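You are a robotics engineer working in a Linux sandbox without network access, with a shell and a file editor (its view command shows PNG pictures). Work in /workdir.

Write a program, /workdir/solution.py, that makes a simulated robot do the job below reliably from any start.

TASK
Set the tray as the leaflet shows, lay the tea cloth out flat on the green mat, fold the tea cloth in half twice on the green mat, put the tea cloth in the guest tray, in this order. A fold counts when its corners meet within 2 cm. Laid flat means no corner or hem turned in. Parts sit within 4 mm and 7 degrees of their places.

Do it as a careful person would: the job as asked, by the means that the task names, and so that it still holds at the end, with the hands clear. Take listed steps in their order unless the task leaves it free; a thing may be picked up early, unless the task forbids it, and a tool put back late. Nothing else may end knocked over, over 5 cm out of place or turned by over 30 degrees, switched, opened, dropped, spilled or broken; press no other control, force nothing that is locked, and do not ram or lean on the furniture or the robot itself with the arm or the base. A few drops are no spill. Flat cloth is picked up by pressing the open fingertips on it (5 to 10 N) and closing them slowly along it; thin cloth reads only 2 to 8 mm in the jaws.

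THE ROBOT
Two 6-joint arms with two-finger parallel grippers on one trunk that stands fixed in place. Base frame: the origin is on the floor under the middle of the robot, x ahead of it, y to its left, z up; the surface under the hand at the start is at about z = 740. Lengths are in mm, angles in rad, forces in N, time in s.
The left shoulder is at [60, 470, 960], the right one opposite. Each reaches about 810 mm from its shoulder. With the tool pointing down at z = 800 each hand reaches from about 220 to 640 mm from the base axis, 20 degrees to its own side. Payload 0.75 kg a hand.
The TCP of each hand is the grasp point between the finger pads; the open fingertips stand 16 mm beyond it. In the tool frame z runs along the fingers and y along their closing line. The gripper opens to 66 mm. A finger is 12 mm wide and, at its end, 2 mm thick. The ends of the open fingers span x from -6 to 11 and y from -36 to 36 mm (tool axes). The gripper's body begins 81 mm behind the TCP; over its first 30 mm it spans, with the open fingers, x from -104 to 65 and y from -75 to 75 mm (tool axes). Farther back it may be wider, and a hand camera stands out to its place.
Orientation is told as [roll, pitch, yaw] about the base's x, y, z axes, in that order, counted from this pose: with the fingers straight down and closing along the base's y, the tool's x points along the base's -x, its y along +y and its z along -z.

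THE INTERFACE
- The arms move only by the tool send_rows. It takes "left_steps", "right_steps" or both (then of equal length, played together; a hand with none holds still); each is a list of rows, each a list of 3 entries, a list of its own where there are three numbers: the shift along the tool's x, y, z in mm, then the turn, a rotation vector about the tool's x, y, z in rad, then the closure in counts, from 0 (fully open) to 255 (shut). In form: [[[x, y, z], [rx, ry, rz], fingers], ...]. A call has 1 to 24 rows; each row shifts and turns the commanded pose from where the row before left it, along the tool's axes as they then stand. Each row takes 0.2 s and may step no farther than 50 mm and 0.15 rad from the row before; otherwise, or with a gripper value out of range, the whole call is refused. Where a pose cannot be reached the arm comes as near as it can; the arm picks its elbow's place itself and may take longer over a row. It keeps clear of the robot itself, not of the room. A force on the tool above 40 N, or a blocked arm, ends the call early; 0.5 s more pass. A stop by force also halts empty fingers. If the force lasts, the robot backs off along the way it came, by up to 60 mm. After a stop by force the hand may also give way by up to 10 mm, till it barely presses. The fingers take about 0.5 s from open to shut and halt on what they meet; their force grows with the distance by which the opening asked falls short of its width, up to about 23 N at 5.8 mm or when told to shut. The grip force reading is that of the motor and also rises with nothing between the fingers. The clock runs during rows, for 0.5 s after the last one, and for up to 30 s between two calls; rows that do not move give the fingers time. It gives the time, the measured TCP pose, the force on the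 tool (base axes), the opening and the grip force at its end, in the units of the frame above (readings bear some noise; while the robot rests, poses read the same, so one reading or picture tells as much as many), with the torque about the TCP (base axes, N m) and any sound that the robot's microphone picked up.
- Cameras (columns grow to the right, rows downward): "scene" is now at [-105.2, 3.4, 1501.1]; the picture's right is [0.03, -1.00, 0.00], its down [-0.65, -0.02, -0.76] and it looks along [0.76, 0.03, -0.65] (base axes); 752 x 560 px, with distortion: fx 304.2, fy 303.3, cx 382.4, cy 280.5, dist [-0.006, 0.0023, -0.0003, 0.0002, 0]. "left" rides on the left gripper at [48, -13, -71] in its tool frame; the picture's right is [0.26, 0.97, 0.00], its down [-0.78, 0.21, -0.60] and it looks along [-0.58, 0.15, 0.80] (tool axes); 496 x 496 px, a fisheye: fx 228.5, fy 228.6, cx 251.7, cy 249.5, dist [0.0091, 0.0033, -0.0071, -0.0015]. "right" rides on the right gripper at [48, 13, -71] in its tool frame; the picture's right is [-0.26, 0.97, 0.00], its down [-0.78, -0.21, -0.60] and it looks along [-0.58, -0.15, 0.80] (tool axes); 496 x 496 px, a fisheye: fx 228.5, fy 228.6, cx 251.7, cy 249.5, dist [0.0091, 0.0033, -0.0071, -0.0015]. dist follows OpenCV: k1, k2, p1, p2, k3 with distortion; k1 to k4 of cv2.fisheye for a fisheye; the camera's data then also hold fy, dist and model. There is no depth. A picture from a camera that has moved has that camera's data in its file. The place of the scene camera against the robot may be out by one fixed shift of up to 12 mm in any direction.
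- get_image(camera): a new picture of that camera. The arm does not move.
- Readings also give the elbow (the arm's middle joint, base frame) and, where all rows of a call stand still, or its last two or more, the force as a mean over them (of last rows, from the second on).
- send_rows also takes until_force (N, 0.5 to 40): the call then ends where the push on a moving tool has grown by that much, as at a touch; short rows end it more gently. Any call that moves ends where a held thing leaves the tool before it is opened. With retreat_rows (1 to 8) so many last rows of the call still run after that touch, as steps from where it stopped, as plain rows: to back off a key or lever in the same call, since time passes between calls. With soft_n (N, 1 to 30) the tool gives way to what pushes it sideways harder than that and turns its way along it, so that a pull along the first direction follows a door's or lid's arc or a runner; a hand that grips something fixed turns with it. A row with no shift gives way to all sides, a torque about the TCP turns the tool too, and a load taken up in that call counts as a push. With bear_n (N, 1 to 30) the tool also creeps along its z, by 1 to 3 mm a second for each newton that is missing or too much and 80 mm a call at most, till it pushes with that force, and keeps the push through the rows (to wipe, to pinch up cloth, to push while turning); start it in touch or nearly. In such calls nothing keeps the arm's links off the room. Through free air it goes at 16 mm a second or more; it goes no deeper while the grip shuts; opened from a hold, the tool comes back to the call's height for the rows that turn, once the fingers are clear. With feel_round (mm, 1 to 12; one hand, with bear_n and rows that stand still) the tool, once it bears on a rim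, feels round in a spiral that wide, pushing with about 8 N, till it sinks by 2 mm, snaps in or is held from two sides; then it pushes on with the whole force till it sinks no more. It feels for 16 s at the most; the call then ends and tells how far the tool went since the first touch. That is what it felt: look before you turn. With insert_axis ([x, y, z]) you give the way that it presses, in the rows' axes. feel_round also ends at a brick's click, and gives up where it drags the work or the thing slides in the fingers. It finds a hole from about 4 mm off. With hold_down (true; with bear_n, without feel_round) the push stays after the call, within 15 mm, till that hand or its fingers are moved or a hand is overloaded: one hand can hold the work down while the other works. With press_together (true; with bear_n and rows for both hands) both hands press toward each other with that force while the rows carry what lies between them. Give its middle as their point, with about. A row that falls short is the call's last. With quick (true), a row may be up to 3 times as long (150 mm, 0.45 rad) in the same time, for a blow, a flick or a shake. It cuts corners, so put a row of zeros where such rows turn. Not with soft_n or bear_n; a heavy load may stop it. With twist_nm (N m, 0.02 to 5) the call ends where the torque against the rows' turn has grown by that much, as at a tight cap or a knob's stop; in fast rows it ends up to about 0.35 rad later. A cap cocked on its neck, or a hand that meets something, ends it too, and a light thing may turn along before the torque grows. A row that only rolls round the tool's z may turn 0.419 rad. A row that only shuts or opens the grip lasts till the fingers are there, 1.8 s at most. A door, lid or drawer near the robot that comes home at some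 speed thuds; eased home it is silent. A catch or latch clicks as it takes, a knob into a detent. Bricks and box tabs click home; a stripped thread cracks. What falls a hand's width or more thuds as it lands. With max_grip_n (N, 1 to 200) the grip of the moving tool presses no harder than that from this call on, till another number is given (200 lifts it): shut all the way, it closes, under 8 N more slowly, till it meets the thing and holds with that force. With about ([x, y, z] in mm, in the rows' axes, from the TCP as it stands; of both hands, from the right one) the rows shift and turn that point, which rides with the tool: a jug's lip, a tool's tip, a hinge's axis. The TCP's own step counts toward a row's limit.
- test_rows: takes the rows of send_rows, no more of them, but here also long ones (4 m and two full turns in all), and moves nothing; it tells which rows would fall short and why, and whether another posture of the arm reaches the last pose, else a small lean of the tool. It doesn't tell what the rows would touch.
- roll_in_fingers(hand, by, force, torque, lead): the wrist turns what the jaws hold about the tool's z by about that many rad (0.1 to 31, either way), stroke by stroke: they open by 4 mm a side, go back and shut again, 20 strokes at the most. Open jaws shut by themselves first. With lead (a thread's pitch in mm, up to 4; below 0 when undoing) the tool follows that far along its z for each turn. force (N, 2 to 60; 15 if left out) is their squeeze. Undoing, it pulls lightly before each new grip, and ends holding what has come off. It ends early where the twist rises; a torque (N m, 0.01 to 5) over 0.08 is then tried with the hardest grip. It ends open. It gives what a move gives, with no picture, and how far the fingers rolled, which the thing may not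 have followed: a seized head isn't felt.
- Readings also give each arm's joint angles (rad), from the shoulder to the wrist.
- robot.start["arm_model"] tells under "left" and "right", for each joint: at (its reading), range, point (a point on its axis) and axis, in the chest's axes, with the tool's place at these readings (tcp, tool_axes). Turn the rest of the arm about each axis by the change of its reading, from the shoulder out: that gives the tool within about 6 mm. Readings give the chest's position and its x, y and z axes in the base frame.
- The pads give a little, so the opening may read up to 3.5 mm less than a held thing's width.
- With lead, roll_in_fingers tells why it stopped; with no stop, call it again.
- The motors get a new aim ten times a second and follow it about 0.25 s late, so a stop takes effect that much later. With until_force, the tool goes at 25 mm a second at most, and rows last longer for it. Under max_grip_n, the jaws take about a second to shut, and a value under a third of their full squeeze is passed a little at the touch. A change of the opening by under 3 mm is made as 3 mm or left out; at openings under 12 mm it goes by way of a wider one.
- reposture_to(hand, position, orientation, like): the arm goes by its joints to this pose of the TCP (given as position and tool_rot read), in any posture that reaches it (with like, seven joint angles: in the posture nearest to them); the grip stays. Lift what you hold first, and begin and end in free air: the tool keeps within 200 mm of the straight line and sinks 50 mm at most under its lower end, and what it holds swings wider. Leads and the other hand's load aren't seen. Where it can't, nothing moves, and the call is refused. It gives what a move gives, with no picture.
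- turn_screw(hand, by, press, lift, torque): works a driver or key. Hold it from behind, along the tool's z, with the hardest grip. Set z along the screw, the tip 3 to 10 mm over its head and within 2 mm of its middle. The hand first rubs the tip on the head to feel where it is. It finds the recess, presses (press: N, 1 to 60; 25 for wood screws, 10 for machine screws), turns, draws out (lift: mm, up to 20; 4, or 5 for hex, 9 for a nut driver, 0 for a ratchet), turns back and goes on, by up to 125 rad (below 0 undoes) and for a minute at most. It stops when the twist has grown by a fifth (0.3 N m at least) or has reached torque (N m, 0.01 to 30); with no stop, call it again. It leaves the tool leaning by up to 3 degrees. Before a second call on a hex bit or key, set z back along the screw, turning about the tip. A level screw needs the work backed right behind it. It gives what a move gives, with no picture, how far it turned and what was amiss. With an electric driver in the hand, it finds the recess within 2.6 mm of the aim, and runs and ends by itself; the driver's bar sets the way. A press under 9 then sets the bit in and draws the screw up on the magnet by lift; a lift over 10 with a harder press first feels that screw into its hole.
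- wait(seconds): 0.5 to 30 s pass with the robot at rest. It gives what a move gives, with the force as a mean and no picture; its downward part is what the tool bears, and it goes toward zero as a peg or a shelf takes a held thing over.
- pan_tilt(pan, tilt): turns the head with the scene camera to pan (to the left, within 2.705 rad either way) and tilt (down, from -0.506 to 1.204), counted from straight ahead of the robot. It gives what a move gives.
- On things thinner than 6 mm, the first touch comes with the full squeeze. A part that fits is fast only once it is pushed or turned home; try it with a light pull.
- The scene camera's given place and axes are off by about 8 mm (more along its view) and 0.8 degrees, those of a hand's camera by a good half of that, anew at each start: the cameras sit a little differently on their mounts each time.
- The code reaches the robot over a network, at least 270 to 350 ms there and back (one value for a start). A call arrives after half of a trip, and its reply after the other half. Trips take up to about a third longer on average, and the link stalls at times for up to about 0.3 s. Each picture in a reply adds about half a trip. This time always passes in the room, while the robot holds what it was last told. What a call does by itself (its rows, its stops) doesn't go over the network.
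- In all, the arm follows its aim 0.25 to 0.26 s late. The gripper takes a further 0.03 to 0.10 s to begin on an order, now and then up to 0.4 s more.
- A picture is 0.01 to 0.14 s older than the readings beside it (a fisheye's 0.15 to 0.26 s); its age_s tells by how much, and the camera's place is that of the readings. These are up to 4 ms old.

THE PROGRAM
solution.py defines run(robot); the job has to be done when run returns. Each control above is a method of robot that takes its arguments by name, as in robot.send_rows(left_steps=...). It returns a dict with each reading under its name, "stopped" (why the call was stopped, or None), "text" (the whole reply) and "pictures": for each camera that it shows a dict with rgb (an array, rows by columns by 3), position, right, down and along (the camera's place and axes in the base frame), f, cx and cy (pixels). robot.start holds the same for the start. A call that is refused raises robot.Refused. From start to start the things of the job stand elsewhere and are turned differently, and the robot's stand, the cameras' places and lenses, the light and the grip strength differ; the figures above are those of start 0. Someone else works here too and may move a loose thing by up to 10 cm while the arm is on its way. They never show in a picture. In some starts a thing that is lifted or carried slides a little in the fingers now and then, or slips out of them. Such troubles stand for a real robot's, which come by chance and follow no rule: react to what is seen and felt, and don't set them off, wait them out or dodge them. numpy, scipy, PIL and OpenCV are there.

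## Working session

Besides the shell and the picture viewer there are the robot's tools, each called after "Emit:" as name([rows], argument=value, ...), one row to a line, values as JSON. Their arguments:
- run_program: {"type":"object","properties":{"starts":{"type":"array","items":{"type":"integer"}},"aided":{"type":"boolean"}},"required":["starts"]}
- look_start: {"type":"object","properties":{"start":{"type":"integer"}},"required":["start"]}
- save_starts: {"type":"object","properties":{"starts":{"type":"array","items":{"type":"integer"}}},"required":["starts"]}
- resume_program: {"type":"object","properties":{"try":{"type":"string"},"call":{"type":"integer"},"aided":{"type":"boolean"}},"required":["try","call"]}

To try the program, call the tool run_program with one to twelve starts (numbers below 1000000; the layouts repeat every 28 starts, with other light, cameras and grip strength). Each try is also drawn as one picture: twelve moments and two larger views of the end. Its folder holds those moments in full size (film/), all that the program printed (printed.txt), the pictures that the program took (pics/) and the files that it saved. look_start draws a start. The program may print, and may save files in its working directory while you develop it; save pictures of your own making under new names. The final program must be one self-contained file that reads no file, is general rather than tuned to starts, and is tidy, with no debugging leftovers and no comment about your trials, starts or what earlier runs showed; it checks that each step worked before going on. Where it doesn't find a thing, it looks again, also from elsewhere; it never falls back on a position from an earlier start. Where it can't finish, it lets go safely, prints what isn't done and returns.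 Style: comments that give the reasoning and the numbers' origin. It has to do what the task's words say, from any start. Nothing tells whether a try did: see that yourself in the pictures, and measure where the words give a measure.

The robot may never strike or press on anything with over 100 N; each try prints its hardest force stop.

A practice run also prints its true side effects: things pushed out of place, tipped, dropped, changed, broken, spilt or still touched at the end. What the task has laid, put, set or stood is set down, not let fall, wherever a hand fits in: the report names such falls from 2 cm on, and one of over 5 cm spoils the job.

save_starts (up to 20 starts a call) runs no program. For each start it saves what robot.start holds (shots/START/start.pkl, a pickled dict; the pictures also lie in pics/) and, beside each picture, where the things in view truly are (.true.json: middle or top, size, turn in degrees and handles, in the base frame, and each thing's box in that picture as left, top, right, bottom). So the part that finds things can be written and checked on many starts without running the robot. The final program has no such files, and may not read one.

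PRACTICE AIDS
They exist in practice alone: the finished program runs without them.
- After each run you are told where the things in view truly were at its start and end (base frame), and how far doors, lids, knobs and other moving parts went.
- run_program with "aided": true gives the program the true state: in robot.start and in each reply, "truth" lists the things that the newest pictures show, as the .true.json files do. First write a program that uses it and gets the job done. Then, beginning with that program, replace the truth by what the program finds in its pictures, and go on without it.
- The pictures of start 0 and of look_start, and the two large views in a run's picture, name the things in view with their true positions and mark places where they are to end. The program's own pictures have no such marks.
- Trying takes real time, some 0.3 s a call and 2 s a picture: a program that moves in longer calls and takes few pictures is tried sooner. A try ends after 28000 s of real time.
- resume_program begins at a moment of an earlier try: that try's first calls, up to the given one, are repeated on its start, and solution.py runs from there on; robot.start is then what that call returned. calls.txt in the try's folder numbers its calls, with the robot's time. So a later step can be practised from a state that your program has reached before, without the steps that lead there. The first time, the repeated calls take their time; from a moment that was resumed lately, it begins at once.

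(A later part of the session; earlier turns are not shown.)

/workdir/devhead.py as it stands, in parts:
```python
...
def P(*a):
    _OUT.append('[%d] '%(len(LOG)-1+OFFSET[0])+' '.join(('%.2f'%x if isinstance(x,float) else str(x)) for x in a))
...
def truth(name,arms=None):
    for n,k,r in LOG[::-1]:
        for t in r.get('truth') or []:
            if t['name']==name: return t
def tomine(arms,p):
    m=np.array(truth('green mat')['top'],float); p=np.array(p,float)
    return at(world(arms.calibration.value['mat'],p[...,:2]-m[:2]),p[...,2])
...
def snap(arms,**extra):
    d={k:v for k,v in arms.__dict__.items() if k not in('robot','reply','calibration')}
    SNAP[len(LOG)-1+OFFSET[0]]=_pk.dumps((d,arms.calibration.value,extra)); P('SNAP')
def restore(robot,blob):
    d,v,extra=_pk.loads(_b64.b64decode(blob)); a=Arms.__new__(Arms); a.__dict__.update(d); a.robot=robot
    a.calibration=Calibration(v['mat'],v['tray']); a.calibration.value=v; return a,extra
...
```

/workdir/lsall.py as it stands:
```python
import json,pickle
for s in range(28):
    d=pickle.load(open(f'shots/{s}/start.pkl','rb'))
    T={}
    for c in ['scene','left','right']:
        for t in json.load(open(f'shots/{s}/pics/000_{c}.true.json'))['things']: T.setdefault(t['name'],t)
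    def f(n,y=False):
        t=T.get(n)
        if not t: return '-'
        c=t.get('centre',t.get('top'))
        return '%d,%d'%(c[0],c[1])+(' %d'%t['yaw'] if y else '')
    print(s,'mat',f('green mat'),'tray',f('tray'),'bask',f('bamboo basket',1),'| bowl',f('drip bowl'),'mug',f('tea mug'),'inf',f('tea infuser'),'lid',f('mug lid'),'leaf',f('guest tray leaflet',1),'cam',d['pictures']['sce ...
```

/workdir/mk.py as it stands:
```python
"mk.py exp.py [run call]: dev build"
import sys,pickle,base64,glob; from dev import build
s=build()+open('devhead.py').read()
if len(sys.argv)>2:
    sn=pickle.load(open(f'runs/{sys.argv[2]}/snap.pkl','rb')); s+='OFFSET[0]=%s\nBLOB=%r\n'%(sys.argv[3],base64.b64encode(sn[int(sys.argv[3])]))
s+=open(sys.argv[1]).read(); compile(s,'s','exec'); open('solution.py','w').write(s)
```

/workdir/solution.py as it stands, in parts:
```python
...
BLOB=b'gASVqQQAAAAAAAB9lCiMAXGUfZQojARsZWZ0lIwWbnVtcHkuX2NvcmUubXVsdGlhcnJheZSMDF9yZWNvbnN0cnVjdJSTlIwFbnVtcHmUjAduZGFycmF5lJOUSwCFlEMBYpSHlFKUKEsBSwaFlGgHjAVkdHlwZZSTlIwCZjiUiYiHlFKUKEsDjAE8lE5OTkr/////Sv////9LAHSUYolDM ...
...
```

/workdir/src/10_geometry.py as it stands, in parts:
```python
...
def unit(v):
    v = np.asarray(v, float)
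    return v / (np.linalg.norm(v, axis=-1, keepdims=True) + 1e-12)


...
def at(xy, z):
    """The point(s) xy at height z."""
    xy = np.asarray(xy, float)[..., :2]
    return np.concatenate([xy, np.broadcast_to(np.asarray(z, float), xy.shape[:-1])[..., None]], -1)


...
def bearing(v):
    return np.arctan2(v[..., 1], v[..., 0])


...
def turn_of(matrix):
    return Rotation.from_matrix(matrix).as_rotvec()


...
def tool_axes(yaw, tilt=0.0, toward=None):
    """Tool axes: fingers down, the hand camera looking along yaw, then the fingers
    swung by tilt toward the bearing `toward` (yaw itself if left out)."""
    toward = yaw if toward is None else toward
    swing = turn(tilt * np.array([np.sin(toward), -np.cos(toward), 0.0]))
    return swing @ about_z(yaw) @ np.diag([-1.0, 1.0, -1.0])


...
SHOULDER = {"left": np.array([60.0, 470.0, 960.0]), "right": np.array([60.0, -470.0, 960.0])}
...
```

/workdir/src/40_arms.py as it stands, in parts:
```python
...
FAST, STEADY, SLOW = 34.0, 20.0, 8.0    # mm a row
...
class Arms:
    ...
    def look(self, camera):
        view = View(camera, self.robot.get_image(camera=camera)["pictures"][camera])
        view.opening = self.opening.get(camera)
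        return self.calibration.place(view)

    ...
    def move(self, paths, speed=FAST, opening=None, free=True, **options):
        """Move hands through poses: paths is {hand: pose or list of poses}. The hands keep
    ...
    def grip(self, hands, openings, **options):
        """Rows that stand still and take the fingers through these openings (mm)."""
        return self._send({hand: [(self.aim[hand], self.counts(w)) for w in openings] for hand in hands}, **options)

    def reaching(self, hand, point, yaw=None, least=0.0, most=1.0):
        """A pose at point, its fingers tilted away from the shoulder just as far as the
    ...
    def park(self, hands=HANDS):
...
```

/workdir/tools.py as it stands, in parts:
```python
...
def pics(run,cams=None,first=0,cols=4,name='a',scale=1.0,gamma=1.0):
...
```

View /workdir/v/a.png

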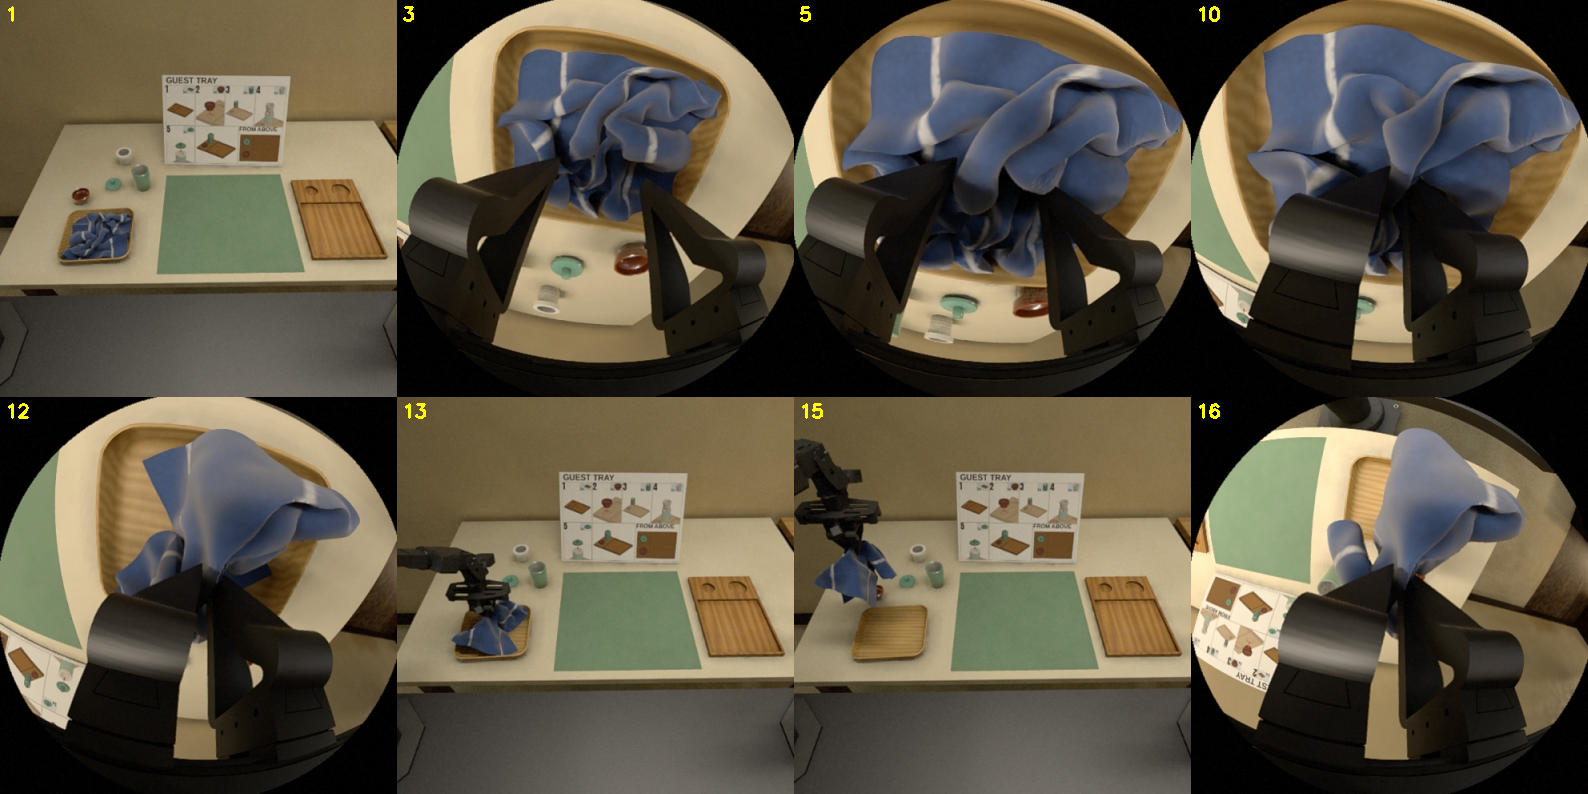

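```bash
cd /workdir && cat >> devhead.py <<'E'
def cl(A,tag=''):
    A.look('scene'); t=truth('tea cloth'); P('CLOTH',tag,np.array(t['own_corners']).astype(int).tolist(),t['lies_open'],t['top_z'],{k:v for k,v in t.items() if k not in('name','centre','corners','top_z','own_corners','lies_open')}); return tomine(A,t['own_corners'])
def err(A,h,pose,tag=''): p,R=A.pose(h); P(tag,h,'err',p-pose[0],np.degrees(turn_of(R@pose[1].T)),'F',A.force[h],'w',A.opening[h],A.reply[h+'_grasp_force'],A.reply['time'])
E
cat > exp/e3.py <<'E'
@harness
def run(robot):
    A,_=restore(robot,BLOB); h='left'; m=A.calibration.value['mat']
    g=m[:2]+[-20,0]
    pose=lambda z:A.reaching(h,at(g,z),0.)
    A.move({h:[pose(930)]},STEADY); cl(A)
    A.move({h:pose(775)},12); err(A,h,pose(775)); cl(A)
    A.grip([h],[50]); A.move({h:pose(900)},STEADY); A.look(h); A.park([h]); cl(A); snap(A)
E
python3 mk.py exp/e3.py 007_start14 79
```

```text
(no output)
```

Emit:
resume_program(try="007_start14", call=79, aided=true)

```text
start 14: the program ran to its end; ended at 142 s after 9 calls; force stops 0; side effects: none; picture: runs/008_start14/film.png
truly, at the start (base frame, mm): drip bowl middle [545.0, 394.0, 755.0], turned 175.0 degrees; tea mug middle [604.0, 204.0, 777.0], turned -75.0 degrees; tea infuser middle [726.0, 281.0, 764.0], turned 142.0 degrees; mug lid middle [609.0, 306.0, 754.0], turned -152.0 degrees; tea cloth middle [392.0, 307.0, 760.0], its own corners [[312.0, 383.0, 750.0], [327.0, 214.0, 749.0], [462.0, 222.0, 745.0], [467.0, 399.0, 745.0]], 32% lying open; green mat top [465.0, -70.0, 740.0], turned -90.0 degrees; tray top [413.0, -400.0, 746.0], turned -90.0 degrees; bamboo basket middle [394.0, 307.0, 755.0], turned -87.0 degrees
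truly, at the end (base frame, mm): drip bowl middle [545.0, 394.0, 755.0], turned 175.0 degrees; tea mug middle [604.0, 204.0, 777.0], turned -75.0 degrees; tea infuser middle [726.0, 281.0, 764.0], turned 142.0 degrees; mug lid middle [609.0, 306.0, 754.0], turned -152.0 degrees; tea cloth middle [453.0, -68.0, 765.0], its own corners [[395.0, -44.0, 743.0], [432.0, -93.0, 744.0], [511.0, -84.0, 751.0], [470.0, -66.0, 741.0]], 25% lying open; tray top [413.0, -400.0, 746.0], turned -90.0 degrees; guest tray middle [460.0, -400.0, 748.0], turned 180.0 degrees; bamboo basket middle [394.0, 307.0, 755.0], turned -87.0 degrees
```

```bash
cd /workdir && cat runs/008_start14/out.txt; python3 -c "
from tools import *
print(pics('008',scale=1.4,gamma=.8,cols=2))"
```

```text
[81] CLOTH  [[397, -48, 802], [420, -91, 810], [507, -92, 805], [470, -72, 807]] 0.17 958.00 {}
[82]  left err [ 2.3 -2.9  2.7] [-0.5 -0.7 -0.2] F [-3.9  3.8  1.1] w 3.80 26.20 129.20
[83] CLOTH  [[396, -42, 744], [431, -90, 743], [511, -84, 750], [469, -67, 741]] 0.24 804.00 {}
[88] CLOTH  [[395, -44, 743], [432, -93, 744], [511, -84, 751], [470, -66, 741]] 0.25 808.00 {}
[88] SNAP
[88] real 62.28
[2, 4, 7, 9]
```

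View /workdir/v/a.png

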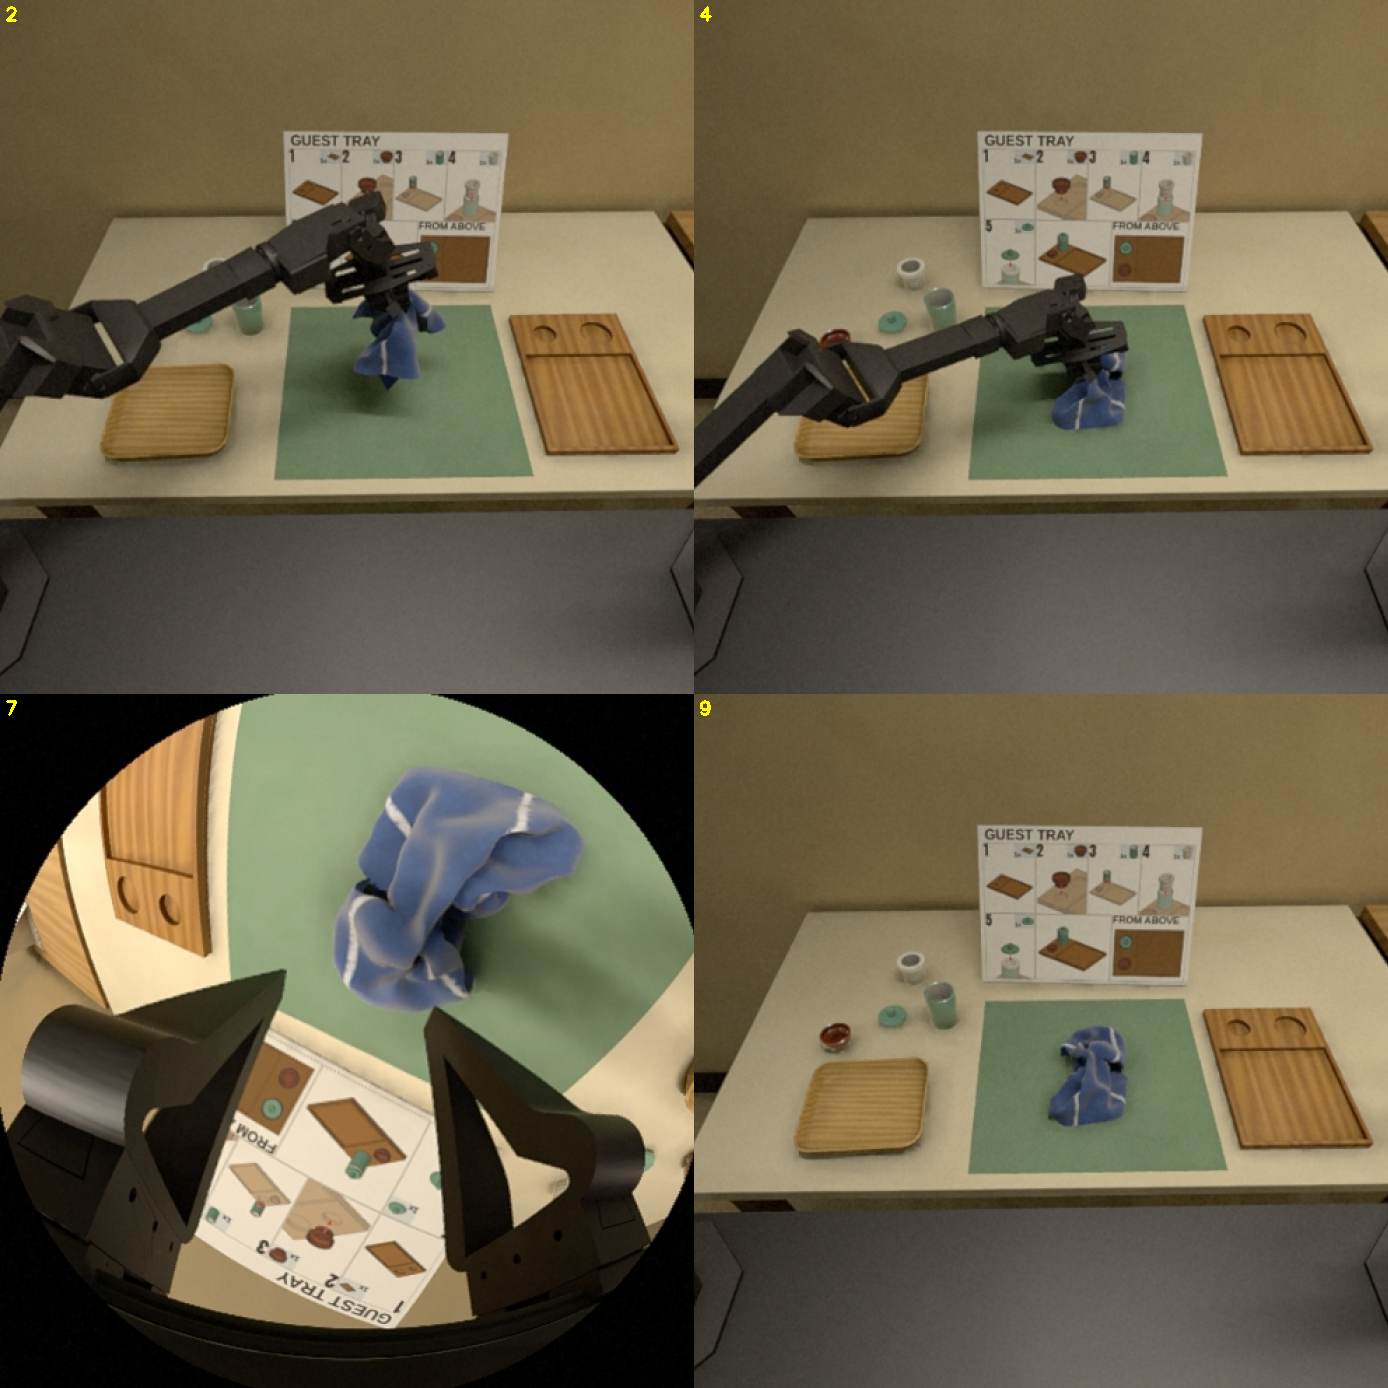

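```bash
cd /workdir && cat > exp/e4.py <<'E'
@harness
def run(robot):
    A,_=restore(robot,BLOB); h='left'
    for k,(w,inside,z) in enumerate([(40,30,745),(40,30,740),(40,30,734),(60,42,740),(60,42,732)]):
        C=cl(A); c=C[3]; d=unit((C.mean(0)-c)[:2]); g=c[:2]+d*inside; yaw=bearing(-d)
        pose=lambda z:(at(g,z),tool_axes(yaw))
        A.move({h:[pose(860),pose(790)]},opening=w)
        A.move({h:pose(z)},SLOW,free=False); err(A,h,pose(z),'down'); A.look(h)
        A.grip([h],list(np.arange(w-8,0,-8))+[0,0]); err(A,h,pose(z),'shut'); A.look(h)
        A.move({h:pose(790)},SLOW); err(A,h,pose(790),'up'); A.look(h)
        if A.opening[h]>.5: break
    snap(A)
    A.move({h:pose(950)},STEADY); err(A,h,pose(950),'up'); cl(A)
    A.move({h:A.reaching(h,np.array([400,150,1180.]),0.)},STEADY); err(A,h,pose(1180),'up'); cl(A); A.look(h); snap(A)
E
python3 mk.py exp/e4.py 006_start14 63
```

```text
(no output)
```

Emit:
resume_program(try="006_start14", call=63, aided=true)

```text
start 14: the program ran to its end; ended at 171 s after 37 calls; force stops 1, the hardest at 40 N; side effects: gt cloth is still touched; picture: runs/009_start14/film.png
truly, at the start (base frame, mm): drip bowl middle [545.0, 394.0, 755.0], turned 175.0 degrees; tea mug middle [604.0, 204.0, 777.0], turned -75.0 degrees; tea infuser middle [726.0, 281.0, 764.0], turned 142.0 degrees; mug lid middle [609.0, 306.0, 754.0], turned -152.0 degrees; tea cloth middle [392.0, 307.0, 760.0], its own corners [[312.0, 383.0, 750.0], [327.0, 214.0, 749.0], [462.0, 222.0, 745.0], [467.0, 399.0, 745.0]], 32% lying open; green mat top [465.0, -70.0, 740.0], turned -90.0 degrees; tray top [413.0, -400.0, 746.0], turned -90.0 degrees; bamboo basket middle [394.0, 307.0, 755.0], turned -87.0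 degrees
truly, at the end (base frame, mm): drip bowl middle [545.0, 394.0, 755.0], turned 175.0 degrees; tea mug middle [604.0, 204.0, 777.0], turned -75.0 degrees; tea infuser middle [726.0, 281.0, 764.0], turned 142.0 degrees; mug lid middle [609.0, 306.0, 754.0], turned -152.0 degrees; tea cloth middle [400.0, 152.0, 1004.0], its own corners [[452.0, 110.0, 933.0], [368.0, 184.0, 813.0], [431.0, 136.0, 931.0], [423.0, 151.0, 1214.0]], 18% lying open; green mat top [465.0, -70.0, 740.0], turned -90.0 degrees; tray top [413.0, -400.0, 746.0], turned -90.0 degrees; guest tray middle [460.0, -400.0, 748.0], turned 180.0 degrees
```

```bash
cd /workdir && cat runs/009_start14/out.txt; python3 -c "
from tools import *
print(pics('009',scale=.8,gamma=.8,cols=4))"
```

```text
[64] CLOTH  [[312, 383, 750], [327, 214, 749], [462, 222, 745], [467, 399, 745]] 0.32 791.00 {}
[66] down left err [ 1.7 -0.1  5.3] [-0.1 -0.5 -0.5] F [-3.6 -0.4 13.1] w 39.40 0.00 101.50
[68] shut left err [-0.9  0.8 -0.7] [ 0.1 -0.  -0.3] F [0.1 0.  4.4] w 0.00 2.80 114.30
[70] up left err [ 0.4 -0.7  1.5] [-0.3 -0.  -0. ] F [ 0.7 -0.1 -1.7] w 0.00 2.30 117.50
[72] CLOTH  [[312, 384, 748], [329, 213, 756], [462, 222, 745], [470, 400, 747]] 0.33 791.00 {}
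[74] down left err [ 3.  -0.2 11.1] [-0.1 -1.   0.3] F [-7.9  1.2 23.5] w 38.40 0.20 123.80
[76] shut left err [2.4 0.7 3.8] [-0.2 -0.6 -0.1] F [-1.6  0.2 11.4] w 0.00 12.70 132.10
[78] up left err [1.3 0.1 2. ] [-0.1 -0.4 -0.2] F [ 0.2  0.1 -1.4] w 0.00 13.30 135.30
[80] CLOTH  [[317, 389, 746], [329, 215, 759], [463, 223, 745], [474, 402, 758]] 0.34 791.00 {}
[82] down left err [ 7.2 -1.2 18. ] [-0.4 -1.7 -0. ] F [-11.2   2.9  33.6] w 37.60 0.10 141.50
[84] STOP stopped in row 1 (left hand): the force on the tool passed its limit at 40 N (the readings are from after the 
[84] shut left err [ 5.5 -1.7 10.3] [-0.1 -1.4 -0.5] F [-8.   1.6 26.4] w 32.40 0.00 143.30
[86] up left err [ 3.8 -1.1  5.6] [-0.4 -0.8  0.3] F [ 0.2  0.2 -2.6] w 0.00 18.20 146.30
[88] CLOTH  [[325, 392, 747], [325, 218, 765], [473, 223, 745], [484, 401, 756]] 0.34 791.00 {}
[90] down left err [ 2.2 -0.9 10.2] [-0.3 -0.9 -0. ] F [-7.3  1.6 22.6] w 58.70 0.00 152.30
[92] shut left err [1.7 0.2 4.1] [-0.4 -0.7  0.2] F [-1.7  0.4 11.1] w 2.40 26.30 157.40
[94] up left err [-0.2  0.2 -0.1] [ 0.1 -0.1 -0.2] F [-0.1  0.2 -2.7] w 2.30 26.20 160.60
[95] SNAP
[96] up left err [-0.1 -1.1  0.8] [-0.3 -0.1  0. ] F [ 0.6 -0.3 -1.8] w 2.30 26.20 164.30
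[97] CLOTH  [[361, 391, 745], [329, 221, 749], [469, 248, 745], [477, 386, 984]] 0.31 984.00 {}
[98] up left err [ -51.6 -218.    -3. ] [ -5.1 -15.3 -47.6] F [-2.8  2.7 -4.5] w 2.30 26.40 169.70
[99] CLOTH  [[447, 109, 933], [374, 199, 814], [432, 137, 931], [423, 151, 1214]] 0.18 1214.00 {}
[100] SNAP
[100] real 197.47
[1, 4, 6, 8, 9, 12, 14, 16, 17, 20, 22, 24, 25, 28, 30, 32, 34, 36, 37]
```

View /workdir/v/a.png

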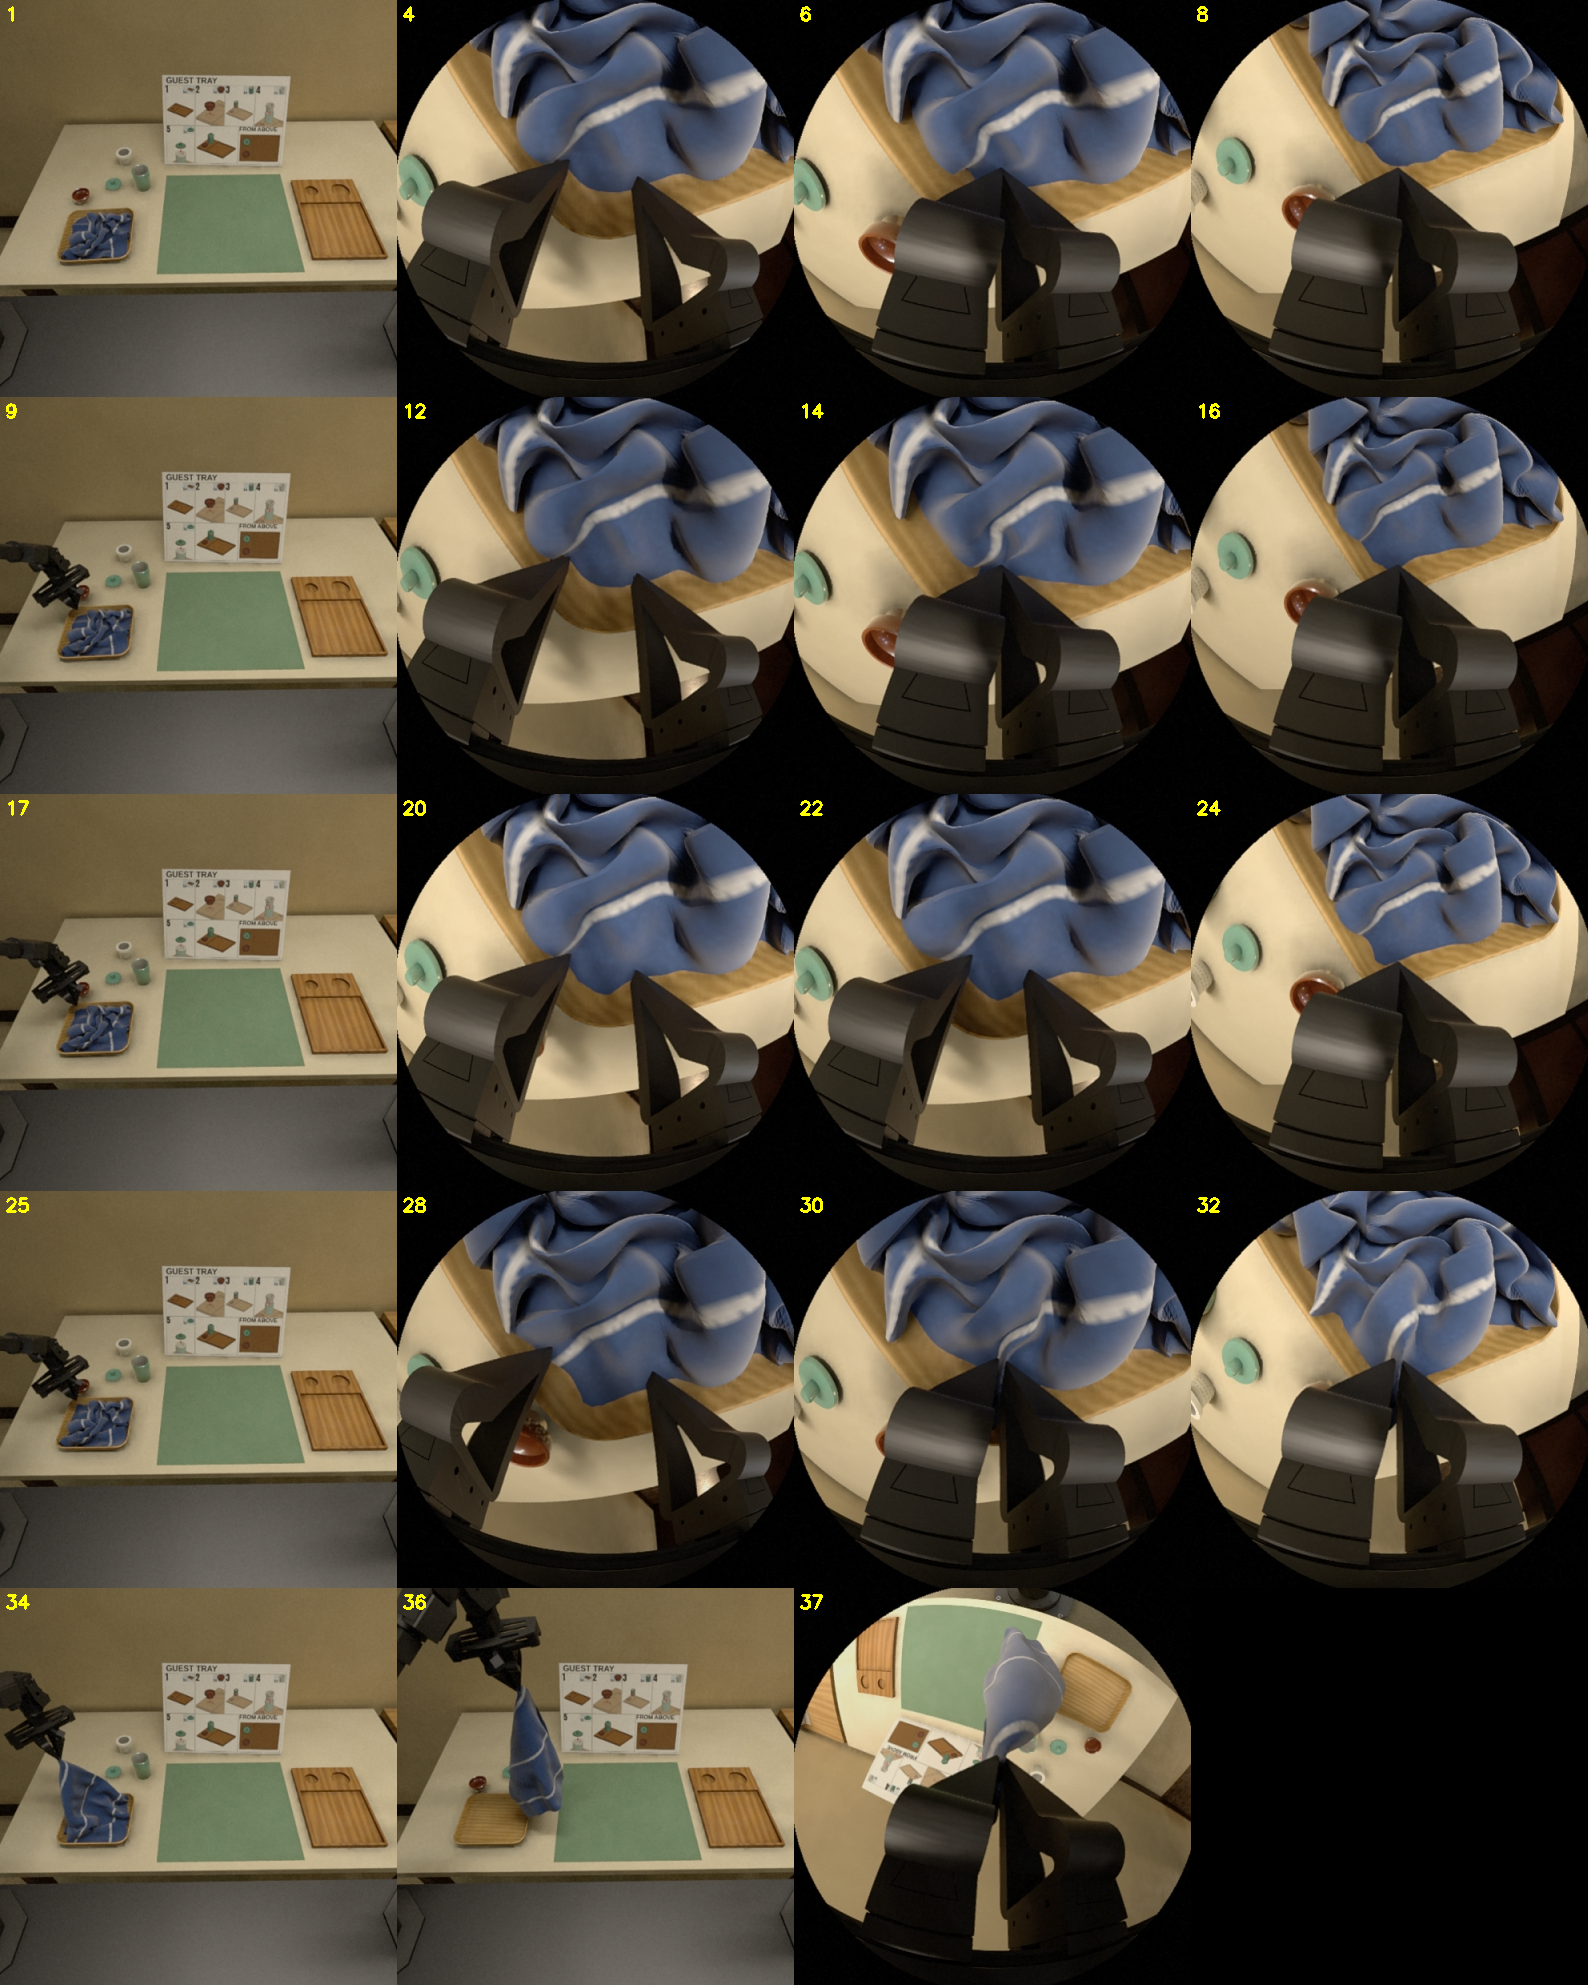

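```bash
cd /workdir && python3 lsall.py | cut -c1-220; cat > exp/e5.py <<'E'
@harness
def run(robot):
    A,_=restore(robot,BLOB); h='left'; m=A.calibration.value['mat']
    R=lambda p:A.reaching(h,np.array(p,float),0.)
    A.move({h:R([500,-110,1140])},STEADY); cl(A)
    A.move({h:[R([470,-75,1060]),R([300,150,752])]},14); cl(A)
    A.grip([h],[50]); A.move({h:R([300,150,900])},STEADY); A.move({h:R([330,20,1000])}); A.look(h); A.park([h]); cl(A); snap(A)
E
python3 mk.py exp/e5.py 009_start14 100
```

```text
0 mat 465,30 tray 413,-300 bask 418,321 -102 | bowl 538,494 mug 589,247 inf 747,346 lid 633,352 leaf - cam [-105.    3. 1501.] 304.2 []
1 mat 465,-70 tray 413,-400 bask 386,236 -86 | bowl 536,140 mug 731,277 inf 547,336 lid 690,407 leaf - cam [-134.  -12. 1467.] 321.8 []
2 mat 415,80 tray 363,-250 bask 368,294 -87 | bowl 573,312 mug 638,443 inf 712,342 lid 548,469 leaf - cam [-121.    7. 1479.] 321.6 []
3 mat 465,-70 tray 413,-400 bask 369,230 -85 | bowl 553,397 mug 676,148 inf 548,145 lid 628,264 leaf - cam [-108.   -2. 1496.] 302.3 []
4 mat 465,-70 tray 413,-400 bask 385,255 -96 | bowl 659,155 mug 549,310 inf 487,432 lid 682,267 leaf 794,-163 -89 cam [-112.  -16. 1492.] 313.9 []
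5 mat 465,-70 tray 413,-400 bask 374,207 -87 | bowl 585,190 mug 694,234 inf 677,322 lid 451,430 leaf - cam [-112.   -6. 1491.] 366.6 []
6 mat 465,30 tray 413,-300 bask 383,272 -105 | bowl 599,381 mug 684,438 inf 620,255 lid 545,245 leaf - cam [-120.    8. 1480.] 395.6 []
7 mat 515,-70 tray 463,-400 bask - | bowl 593,142 mug 664,329 inf 692,202 lid 588,232 leaf - cam [-131.    2. 1468.] 292.1 []
8 mat 465,-70 tray 413,-400 bask 382,160 -75 | bowl 688,400 mug 639,197 inf 722,298 lid 509,395 leaf - cam [-111.   -5. 1491.] 393.4 []
9 mat 465,30 tray 413,-300 bask 378,328 -86 | bowl 526,368 mug 691,249 inf 639,360 lid 521,493 leaf - cam [-127.    6. 1472.] 306.7 []
10 mat 465,30 tray 413,-300 bask 401,279 -120 | bowl 519,467 mug 593,157 inf 598,364 lid 761,400 leaf - cam [-114.    2. 1487.] 382.1 []
11 mat 465,-70 tray 413,-400 bask 394,220 -99 | bowl 723,344 mug 667,259 inf 546,242 lid 548,343 leaf 690,-36 -94 cam [-122.  -22. 1480.] 331.0 []
12 mat 465,-70 tray 413,-400 bask 373,202 -86 | bowl 565,144 mug 646,233 inf 653,365 lid 536,233 leaf - cam [-127.   -6. 1472.] 379.2 []
13 mat 465,-70 tray 413,-400 bask 379,234 -86 | bowl 574,242 mug 583,157 inf 699,277 lid 551,337 leaf - cam [-128.    2. 1471.] 364.6 []
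14 mat 465,-70 tray 413,-400 bask 394,307 -87 | bowl 545,394 mug 604,204 inf 726,281 lid 609,306 leaf - cam [-110.   -7. 1494.] 378.0 []
15 mat 415,-120 tray 363,-450 bask 348,253 -90 | bowl 635,261 mug 575,130 inf 479,59 lid 546,344 leaf - cam [-125.  -14. 1475.] 351.3 []
16 mat 465,30 tray 413,-300 bask 390,286 -88 | bowl 581,385 mug 623,260 inf 754,381 lid 689,485 leaf - cam [-111.   17. 1493.] 338.9 []
17 mat 465,-20 tray 413,-350 bask 387,272 -102 | bowl 535,477 mug 664,272 inf 578,272 lid 695,392 leaf - cam [-115.  -13. 1487.] 316.8 []
18 mat 465,30 tray 413,-300 bask 399,380 -72 | bowl 587,402 mug 741,437 inf 753,345 lid 627,505 leaf - cam [-118.   10. 1482.] 391.3 []
19 mat 465,-70 tray 413,-400 bask 368,185 -88 | bowl 602,161 mug 501,351 inf 739,307 lid 628,263 leaf - cam [-110.  -10. 1493.] 330.8 []
20 mat 465,-70 tray 413,-400 bask 394,311 -93 | bowl 555,184 mug 654,319 inf 678,207 lid 576,417 leaf - cam [-121.  -12. 1479.] 300.5 []
21 mat 465,-70 tray 413,-400 bask 380,235 -94 | bowl 590,265 mug 434,447 inf 701,355 lid 588,360 leaf - cam [-113.   -7. 1489.] 296.6 []
22 mat 465,30 tray 413,-300 bask 363,362 -88 | bowl 605,271 mug 740,322 inf 618,445 lid 527,377 leaf - cam [-131.   15. 1470.] 290.5 []
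23 mat 415,-170 tray 363,-500 bask 356,79 -87 | bowl 554,92 mug 648,218 inf 456,314 lid 652,97 leaf 696,-227 -89 cam [-126.   -7. 1474.] 326.0 []
24 mat 465,-70 tray 413,-400 bask 383,172 -97 | bowl 728,397 mug 568,178 inf 677,295 lid 553,284 leaf - cam [-118.   -7. 1482.] 354.3 []
25 mat 415,-120 tray 363,-450 bask 348,158 -90 | bowl 509,240 mug 536,127 inf 650,199 lid 432,384 leaf 768,-175 -98 cam [-133.   -8. 1467.] 332.4 []
26 mat 465,-70 tray 413,-400 bask 367,235 -90 | bowl 605,430 mug 540,234 inf 593,332 lid 712,299 leaf - cam [-106.    5. 1499.] 334.3 []
27 mat 465,-70 tray 413,-400 bask 422,222 -107 | bowl 600,258 mug 645,146 inf 709,364 lid 606,349 leaf - cam [-116.  -25. 1489.] 295.6 []
```

Emit:
resume_program(try="009_start14", call=100, aided=true)

```text
start 14: the program ran to its end; ended at 171 s after 0 calls; force stops 1, the hardest at 40 N; side effects: gt cloth is still touched; picture: runs/010_start14/film.png
truly, at the start (base frame, mm): drip bowl middle [545.0, 394.0, 755.0], turned 175.0 degrees; tea mug middle [604.0, 204.0, 777.0], turned -75.0 degrees; tea infuser middle [726.0, 281.0, 764.0], turned 142.0 degrees; mug lid middle [609.0, 306.0, 754.0], turned -152.0 degrees; tea cloth middle [392.0, 307.0, 760.0], its own corners [[312.0, 383.0, 750.0], [327.0, 214.0, 749.0], [462.0, 222.0, 745.0], [467.0, 399.0, 745.0]], 32% lying open; green mat top [465.0, -70.0, 740.0], turned -90.0 degrees; tray top [413.0, -400.0, 746.0], turned -90.0 degrees; bamboo basket middle [394.0, 307.0, 755.0], turned -87.0 degrees
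truly, at the end (base frame, mm): drip bowl middle [545.0, 394.0, 755.0], turned 175.0 degrees; tea mug middle [604.0, 204.0, 777.0], turned -75.0 degrees; tea infuser middle [726.0, 281.0, 764.0], turned 142.0 degrees; mug lid middle [609.0, 306.0, 754.0], turned -152.0 degrees; tea cloth middle [400.0, 152.0, 1004.0], its own corners [[452.0, 110.0, 933.0], [368.0, 184.0, 813.0], [431.0, 136.0, 931.0], [423.0, 151.0, 1214.0]], 18% lying open; green mat top [465.0, -70.0, 740.0], turned -90.0 degrees; tray top [413.0, -400.0, 746.0], turned -90.0 degrees; guest tray middle [460.0, -400.0, 748.0], turned 180.0 degrees
gths(hand, path)) for hand, path in paths.items())
                     ~~~~~~~~~~~~~^^^^^^^^^^^^
  File "solution.py", line 547, in _lengths
    return [max(norm(b[0] - a[0]), TURN_ARM * norm(turn_of(a[1].T @ b[1])), 1e-3)
                     ~^^^
TypeError: 'NoneType' object is not subscriptable
```

```bash
cd /workdir && cat runs/010_start14/out.txt; python3 -c "
from tools import *
print(pics('010',scale=1.3,gamma=.8,cols=2))"
```

```text
[100] Traceback (most recent call last):
  File "solution.py", line 702, in go
    try: f(Rec(robot))
         ~^^^^^^^^^^^^
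  File "solution.py", line 716, in run
    A.move({h:R([500,-110,1140])},STEADY); cl(A)
    ~~~~~~^^^^^^^^^^^^^^^^^^^^^^^^^^^^^^^
  File "solution.py", line 554, in move
    length = max(sum(self._lengths(hand, path)) for hand, path in paths.items())
  File "solution.py", line 554, in <genexpr>
    length = max(sum(self._lengths(hand, path)) for hand, path in paths.items())
                     ~~~~~~~~~~~~~^^^^^^^^^^^^
  File "solution.py", line 547, in _lengths
    return [max(norm(b[0] - a[0]), TURN_ARM * norm(turn_of(a[1].T @ b[1])), 1e-3)
                     ~^^^
TypeError: 'NoneType' object is not subscriptable

[100] real 0.01Traceback (most recent call last):
  File "<string>", line 3, in <module>
    print(pics('010',scale=1.3,gamma=.8,cols=2))
          ~~~~^^^^^^^^^^^^^^^^^^^^^^^^^^^^^^^^^
  File "/workdir/tools.py", line 37, in pics
    sheet(ims,cols,name); return idx
    ~~~~~^^^^^^^^^^^^^^^
  File "/workdir/tools.py", line 23, in sheet
    h=max(i.shape[0] for i in ims); w=max(i.shape[1] for i in ims); rows=-(-len(ims)//cols)
ValueError: max() iterable argument is empty
```

View /workdir/v/a.png

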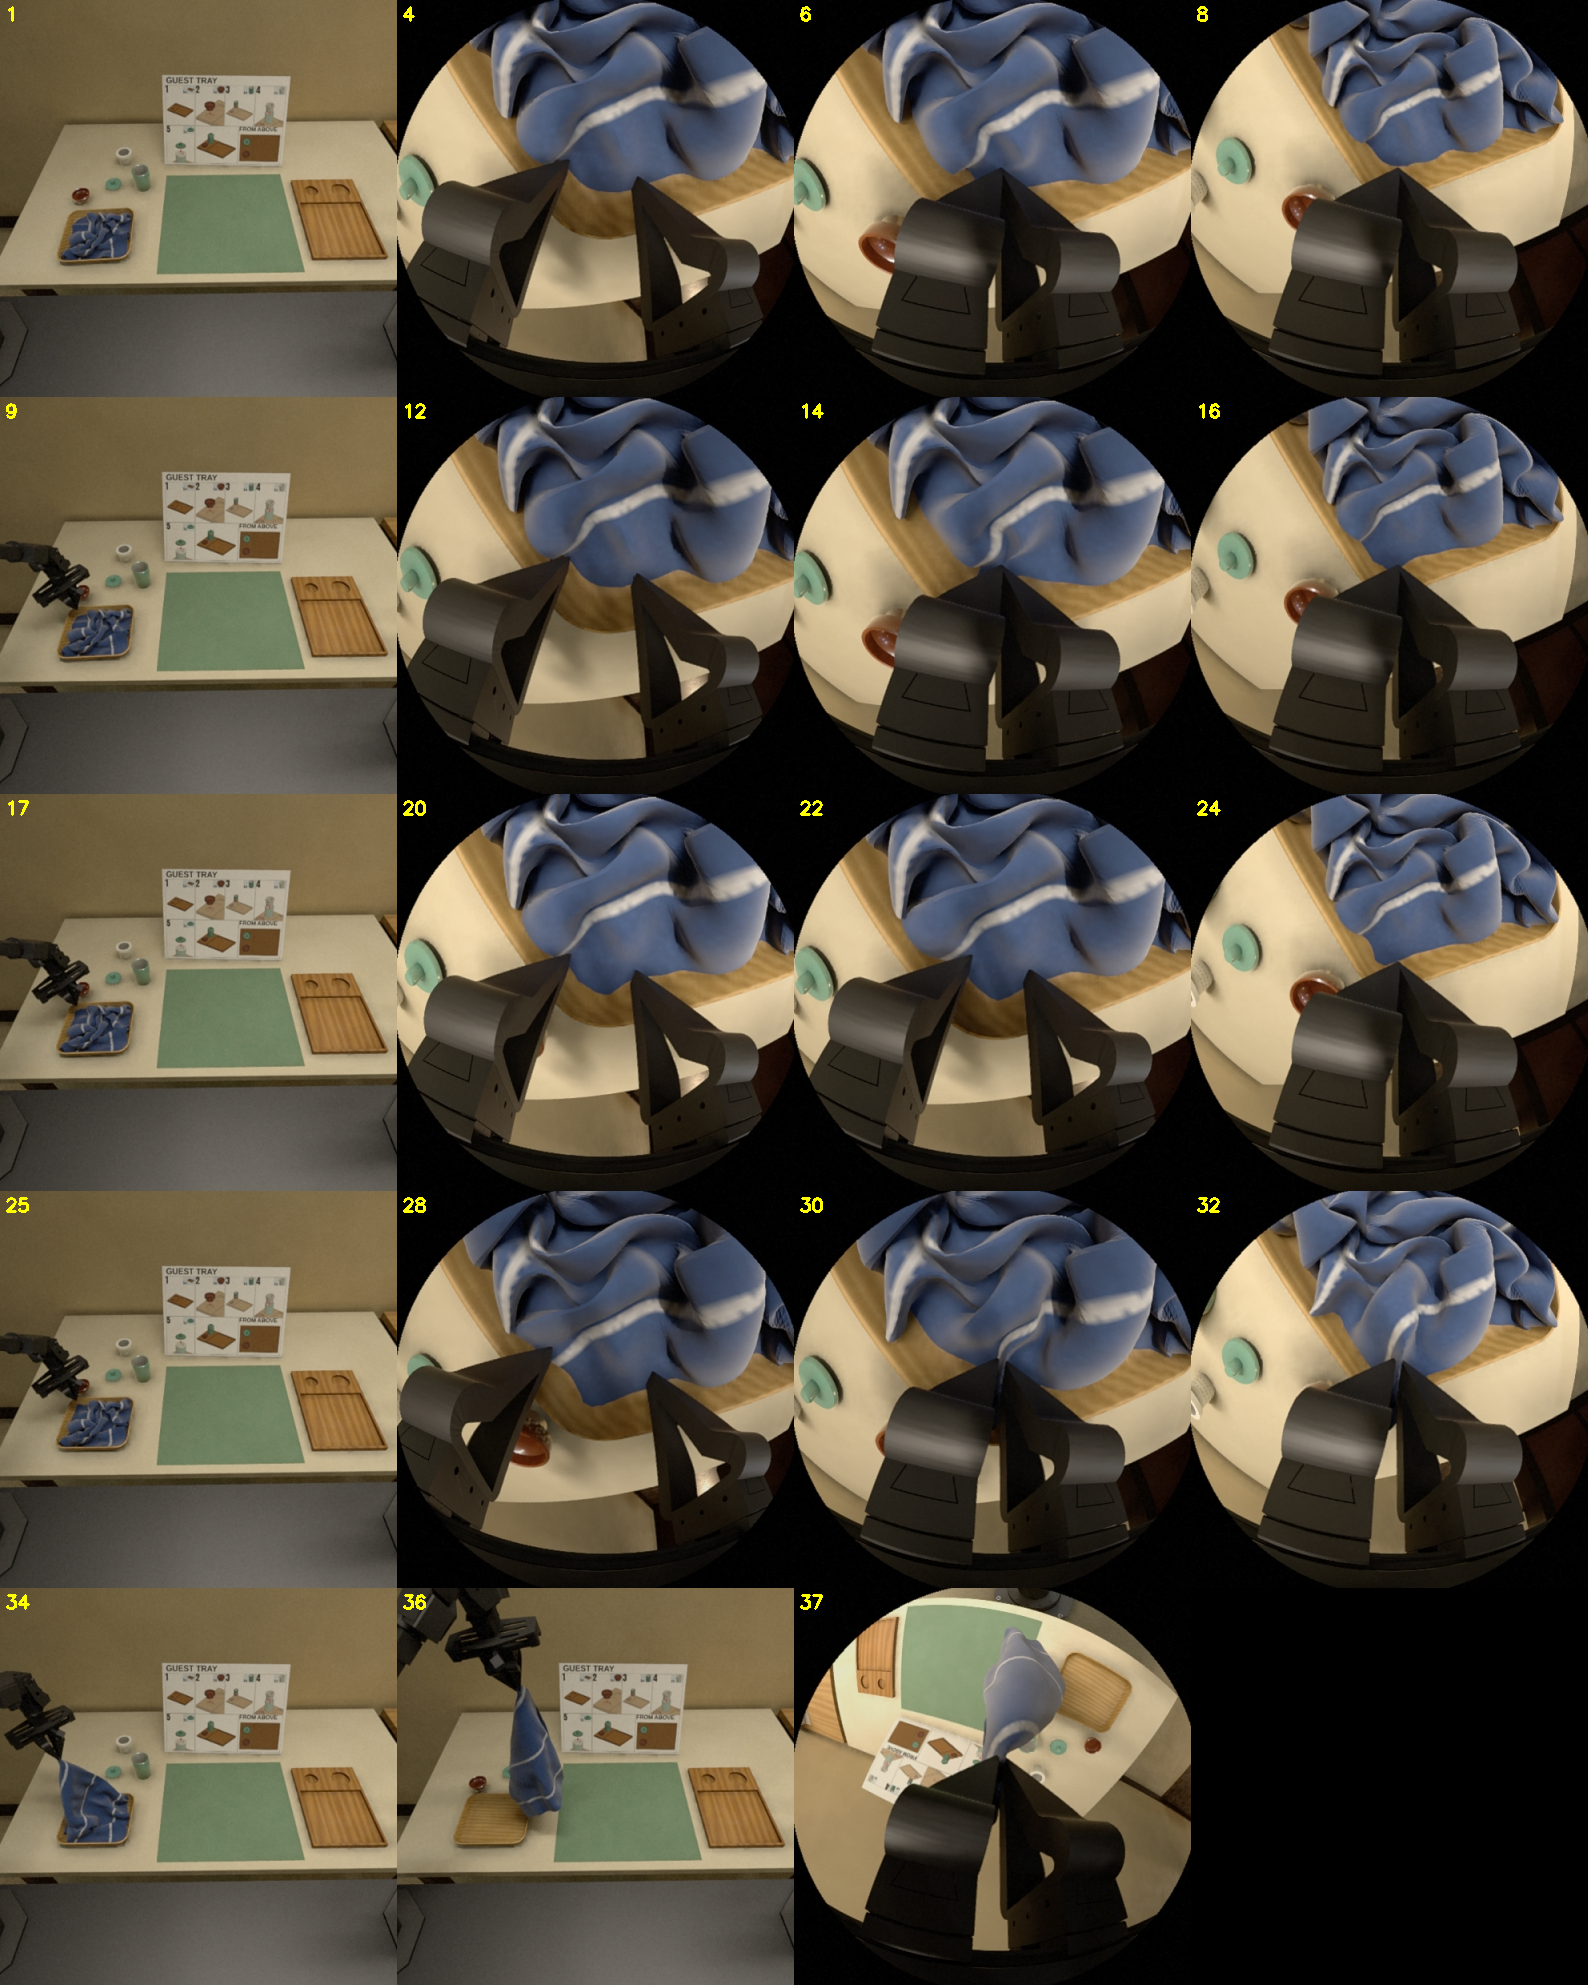

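```bash
cd /workdir && rm v/a.png; cat > exp/e5.py <<'E'
@harness
def run(robot):
    A,_=restore(robot,BLOB); h='left'; m=A.calibration.value['mat']
    R=lambda p:A.reaching(h,np.array(p,float),bearing(np.array(p,float)-SHOULDER[h])+.5,most=1.4)
    A.move({h:R([490,-90,1130])},STEADY); cl(A)
    A.move({h:[R([470,-70,1060]),R([385,40,900]),R([300,150,752])]},14); cl(A)
    A.grip([h],[50]); A.move({h:R([300,150,900])},STEADY); A.move({h:R([330,20,1000])}); A.look(h); A.park([h]); cl(A); snap(A)
E
python3 mk.py exp/e5.py 009_start14 100
cat > show.py <<'E'
"show.py [run prefix] k=v...: out.txt and pictures of the (last) run"
import sys,glob,os; from tools import *
a=[x for x in sys.argv[1:] if '=' not in x]; kw={k:eval(v) for k,v in (x.split('=',1) for x in sys.argv[1:] if '=' in x)}
run=a[0] if a else os.path.basename(sorted(glob.glob('runs/*'))[-1])
d=glob.glob(f'runs/{run}*')[0]; print(d); print(open(d+'/out.txt').read()[-6000:])
if os.path.exists('v/a.png'): os.remove('v/a.png')
print(pics(run,**{'scale':.8,'gamma':.8,**kw}))
E
```

```text
(no output)
```

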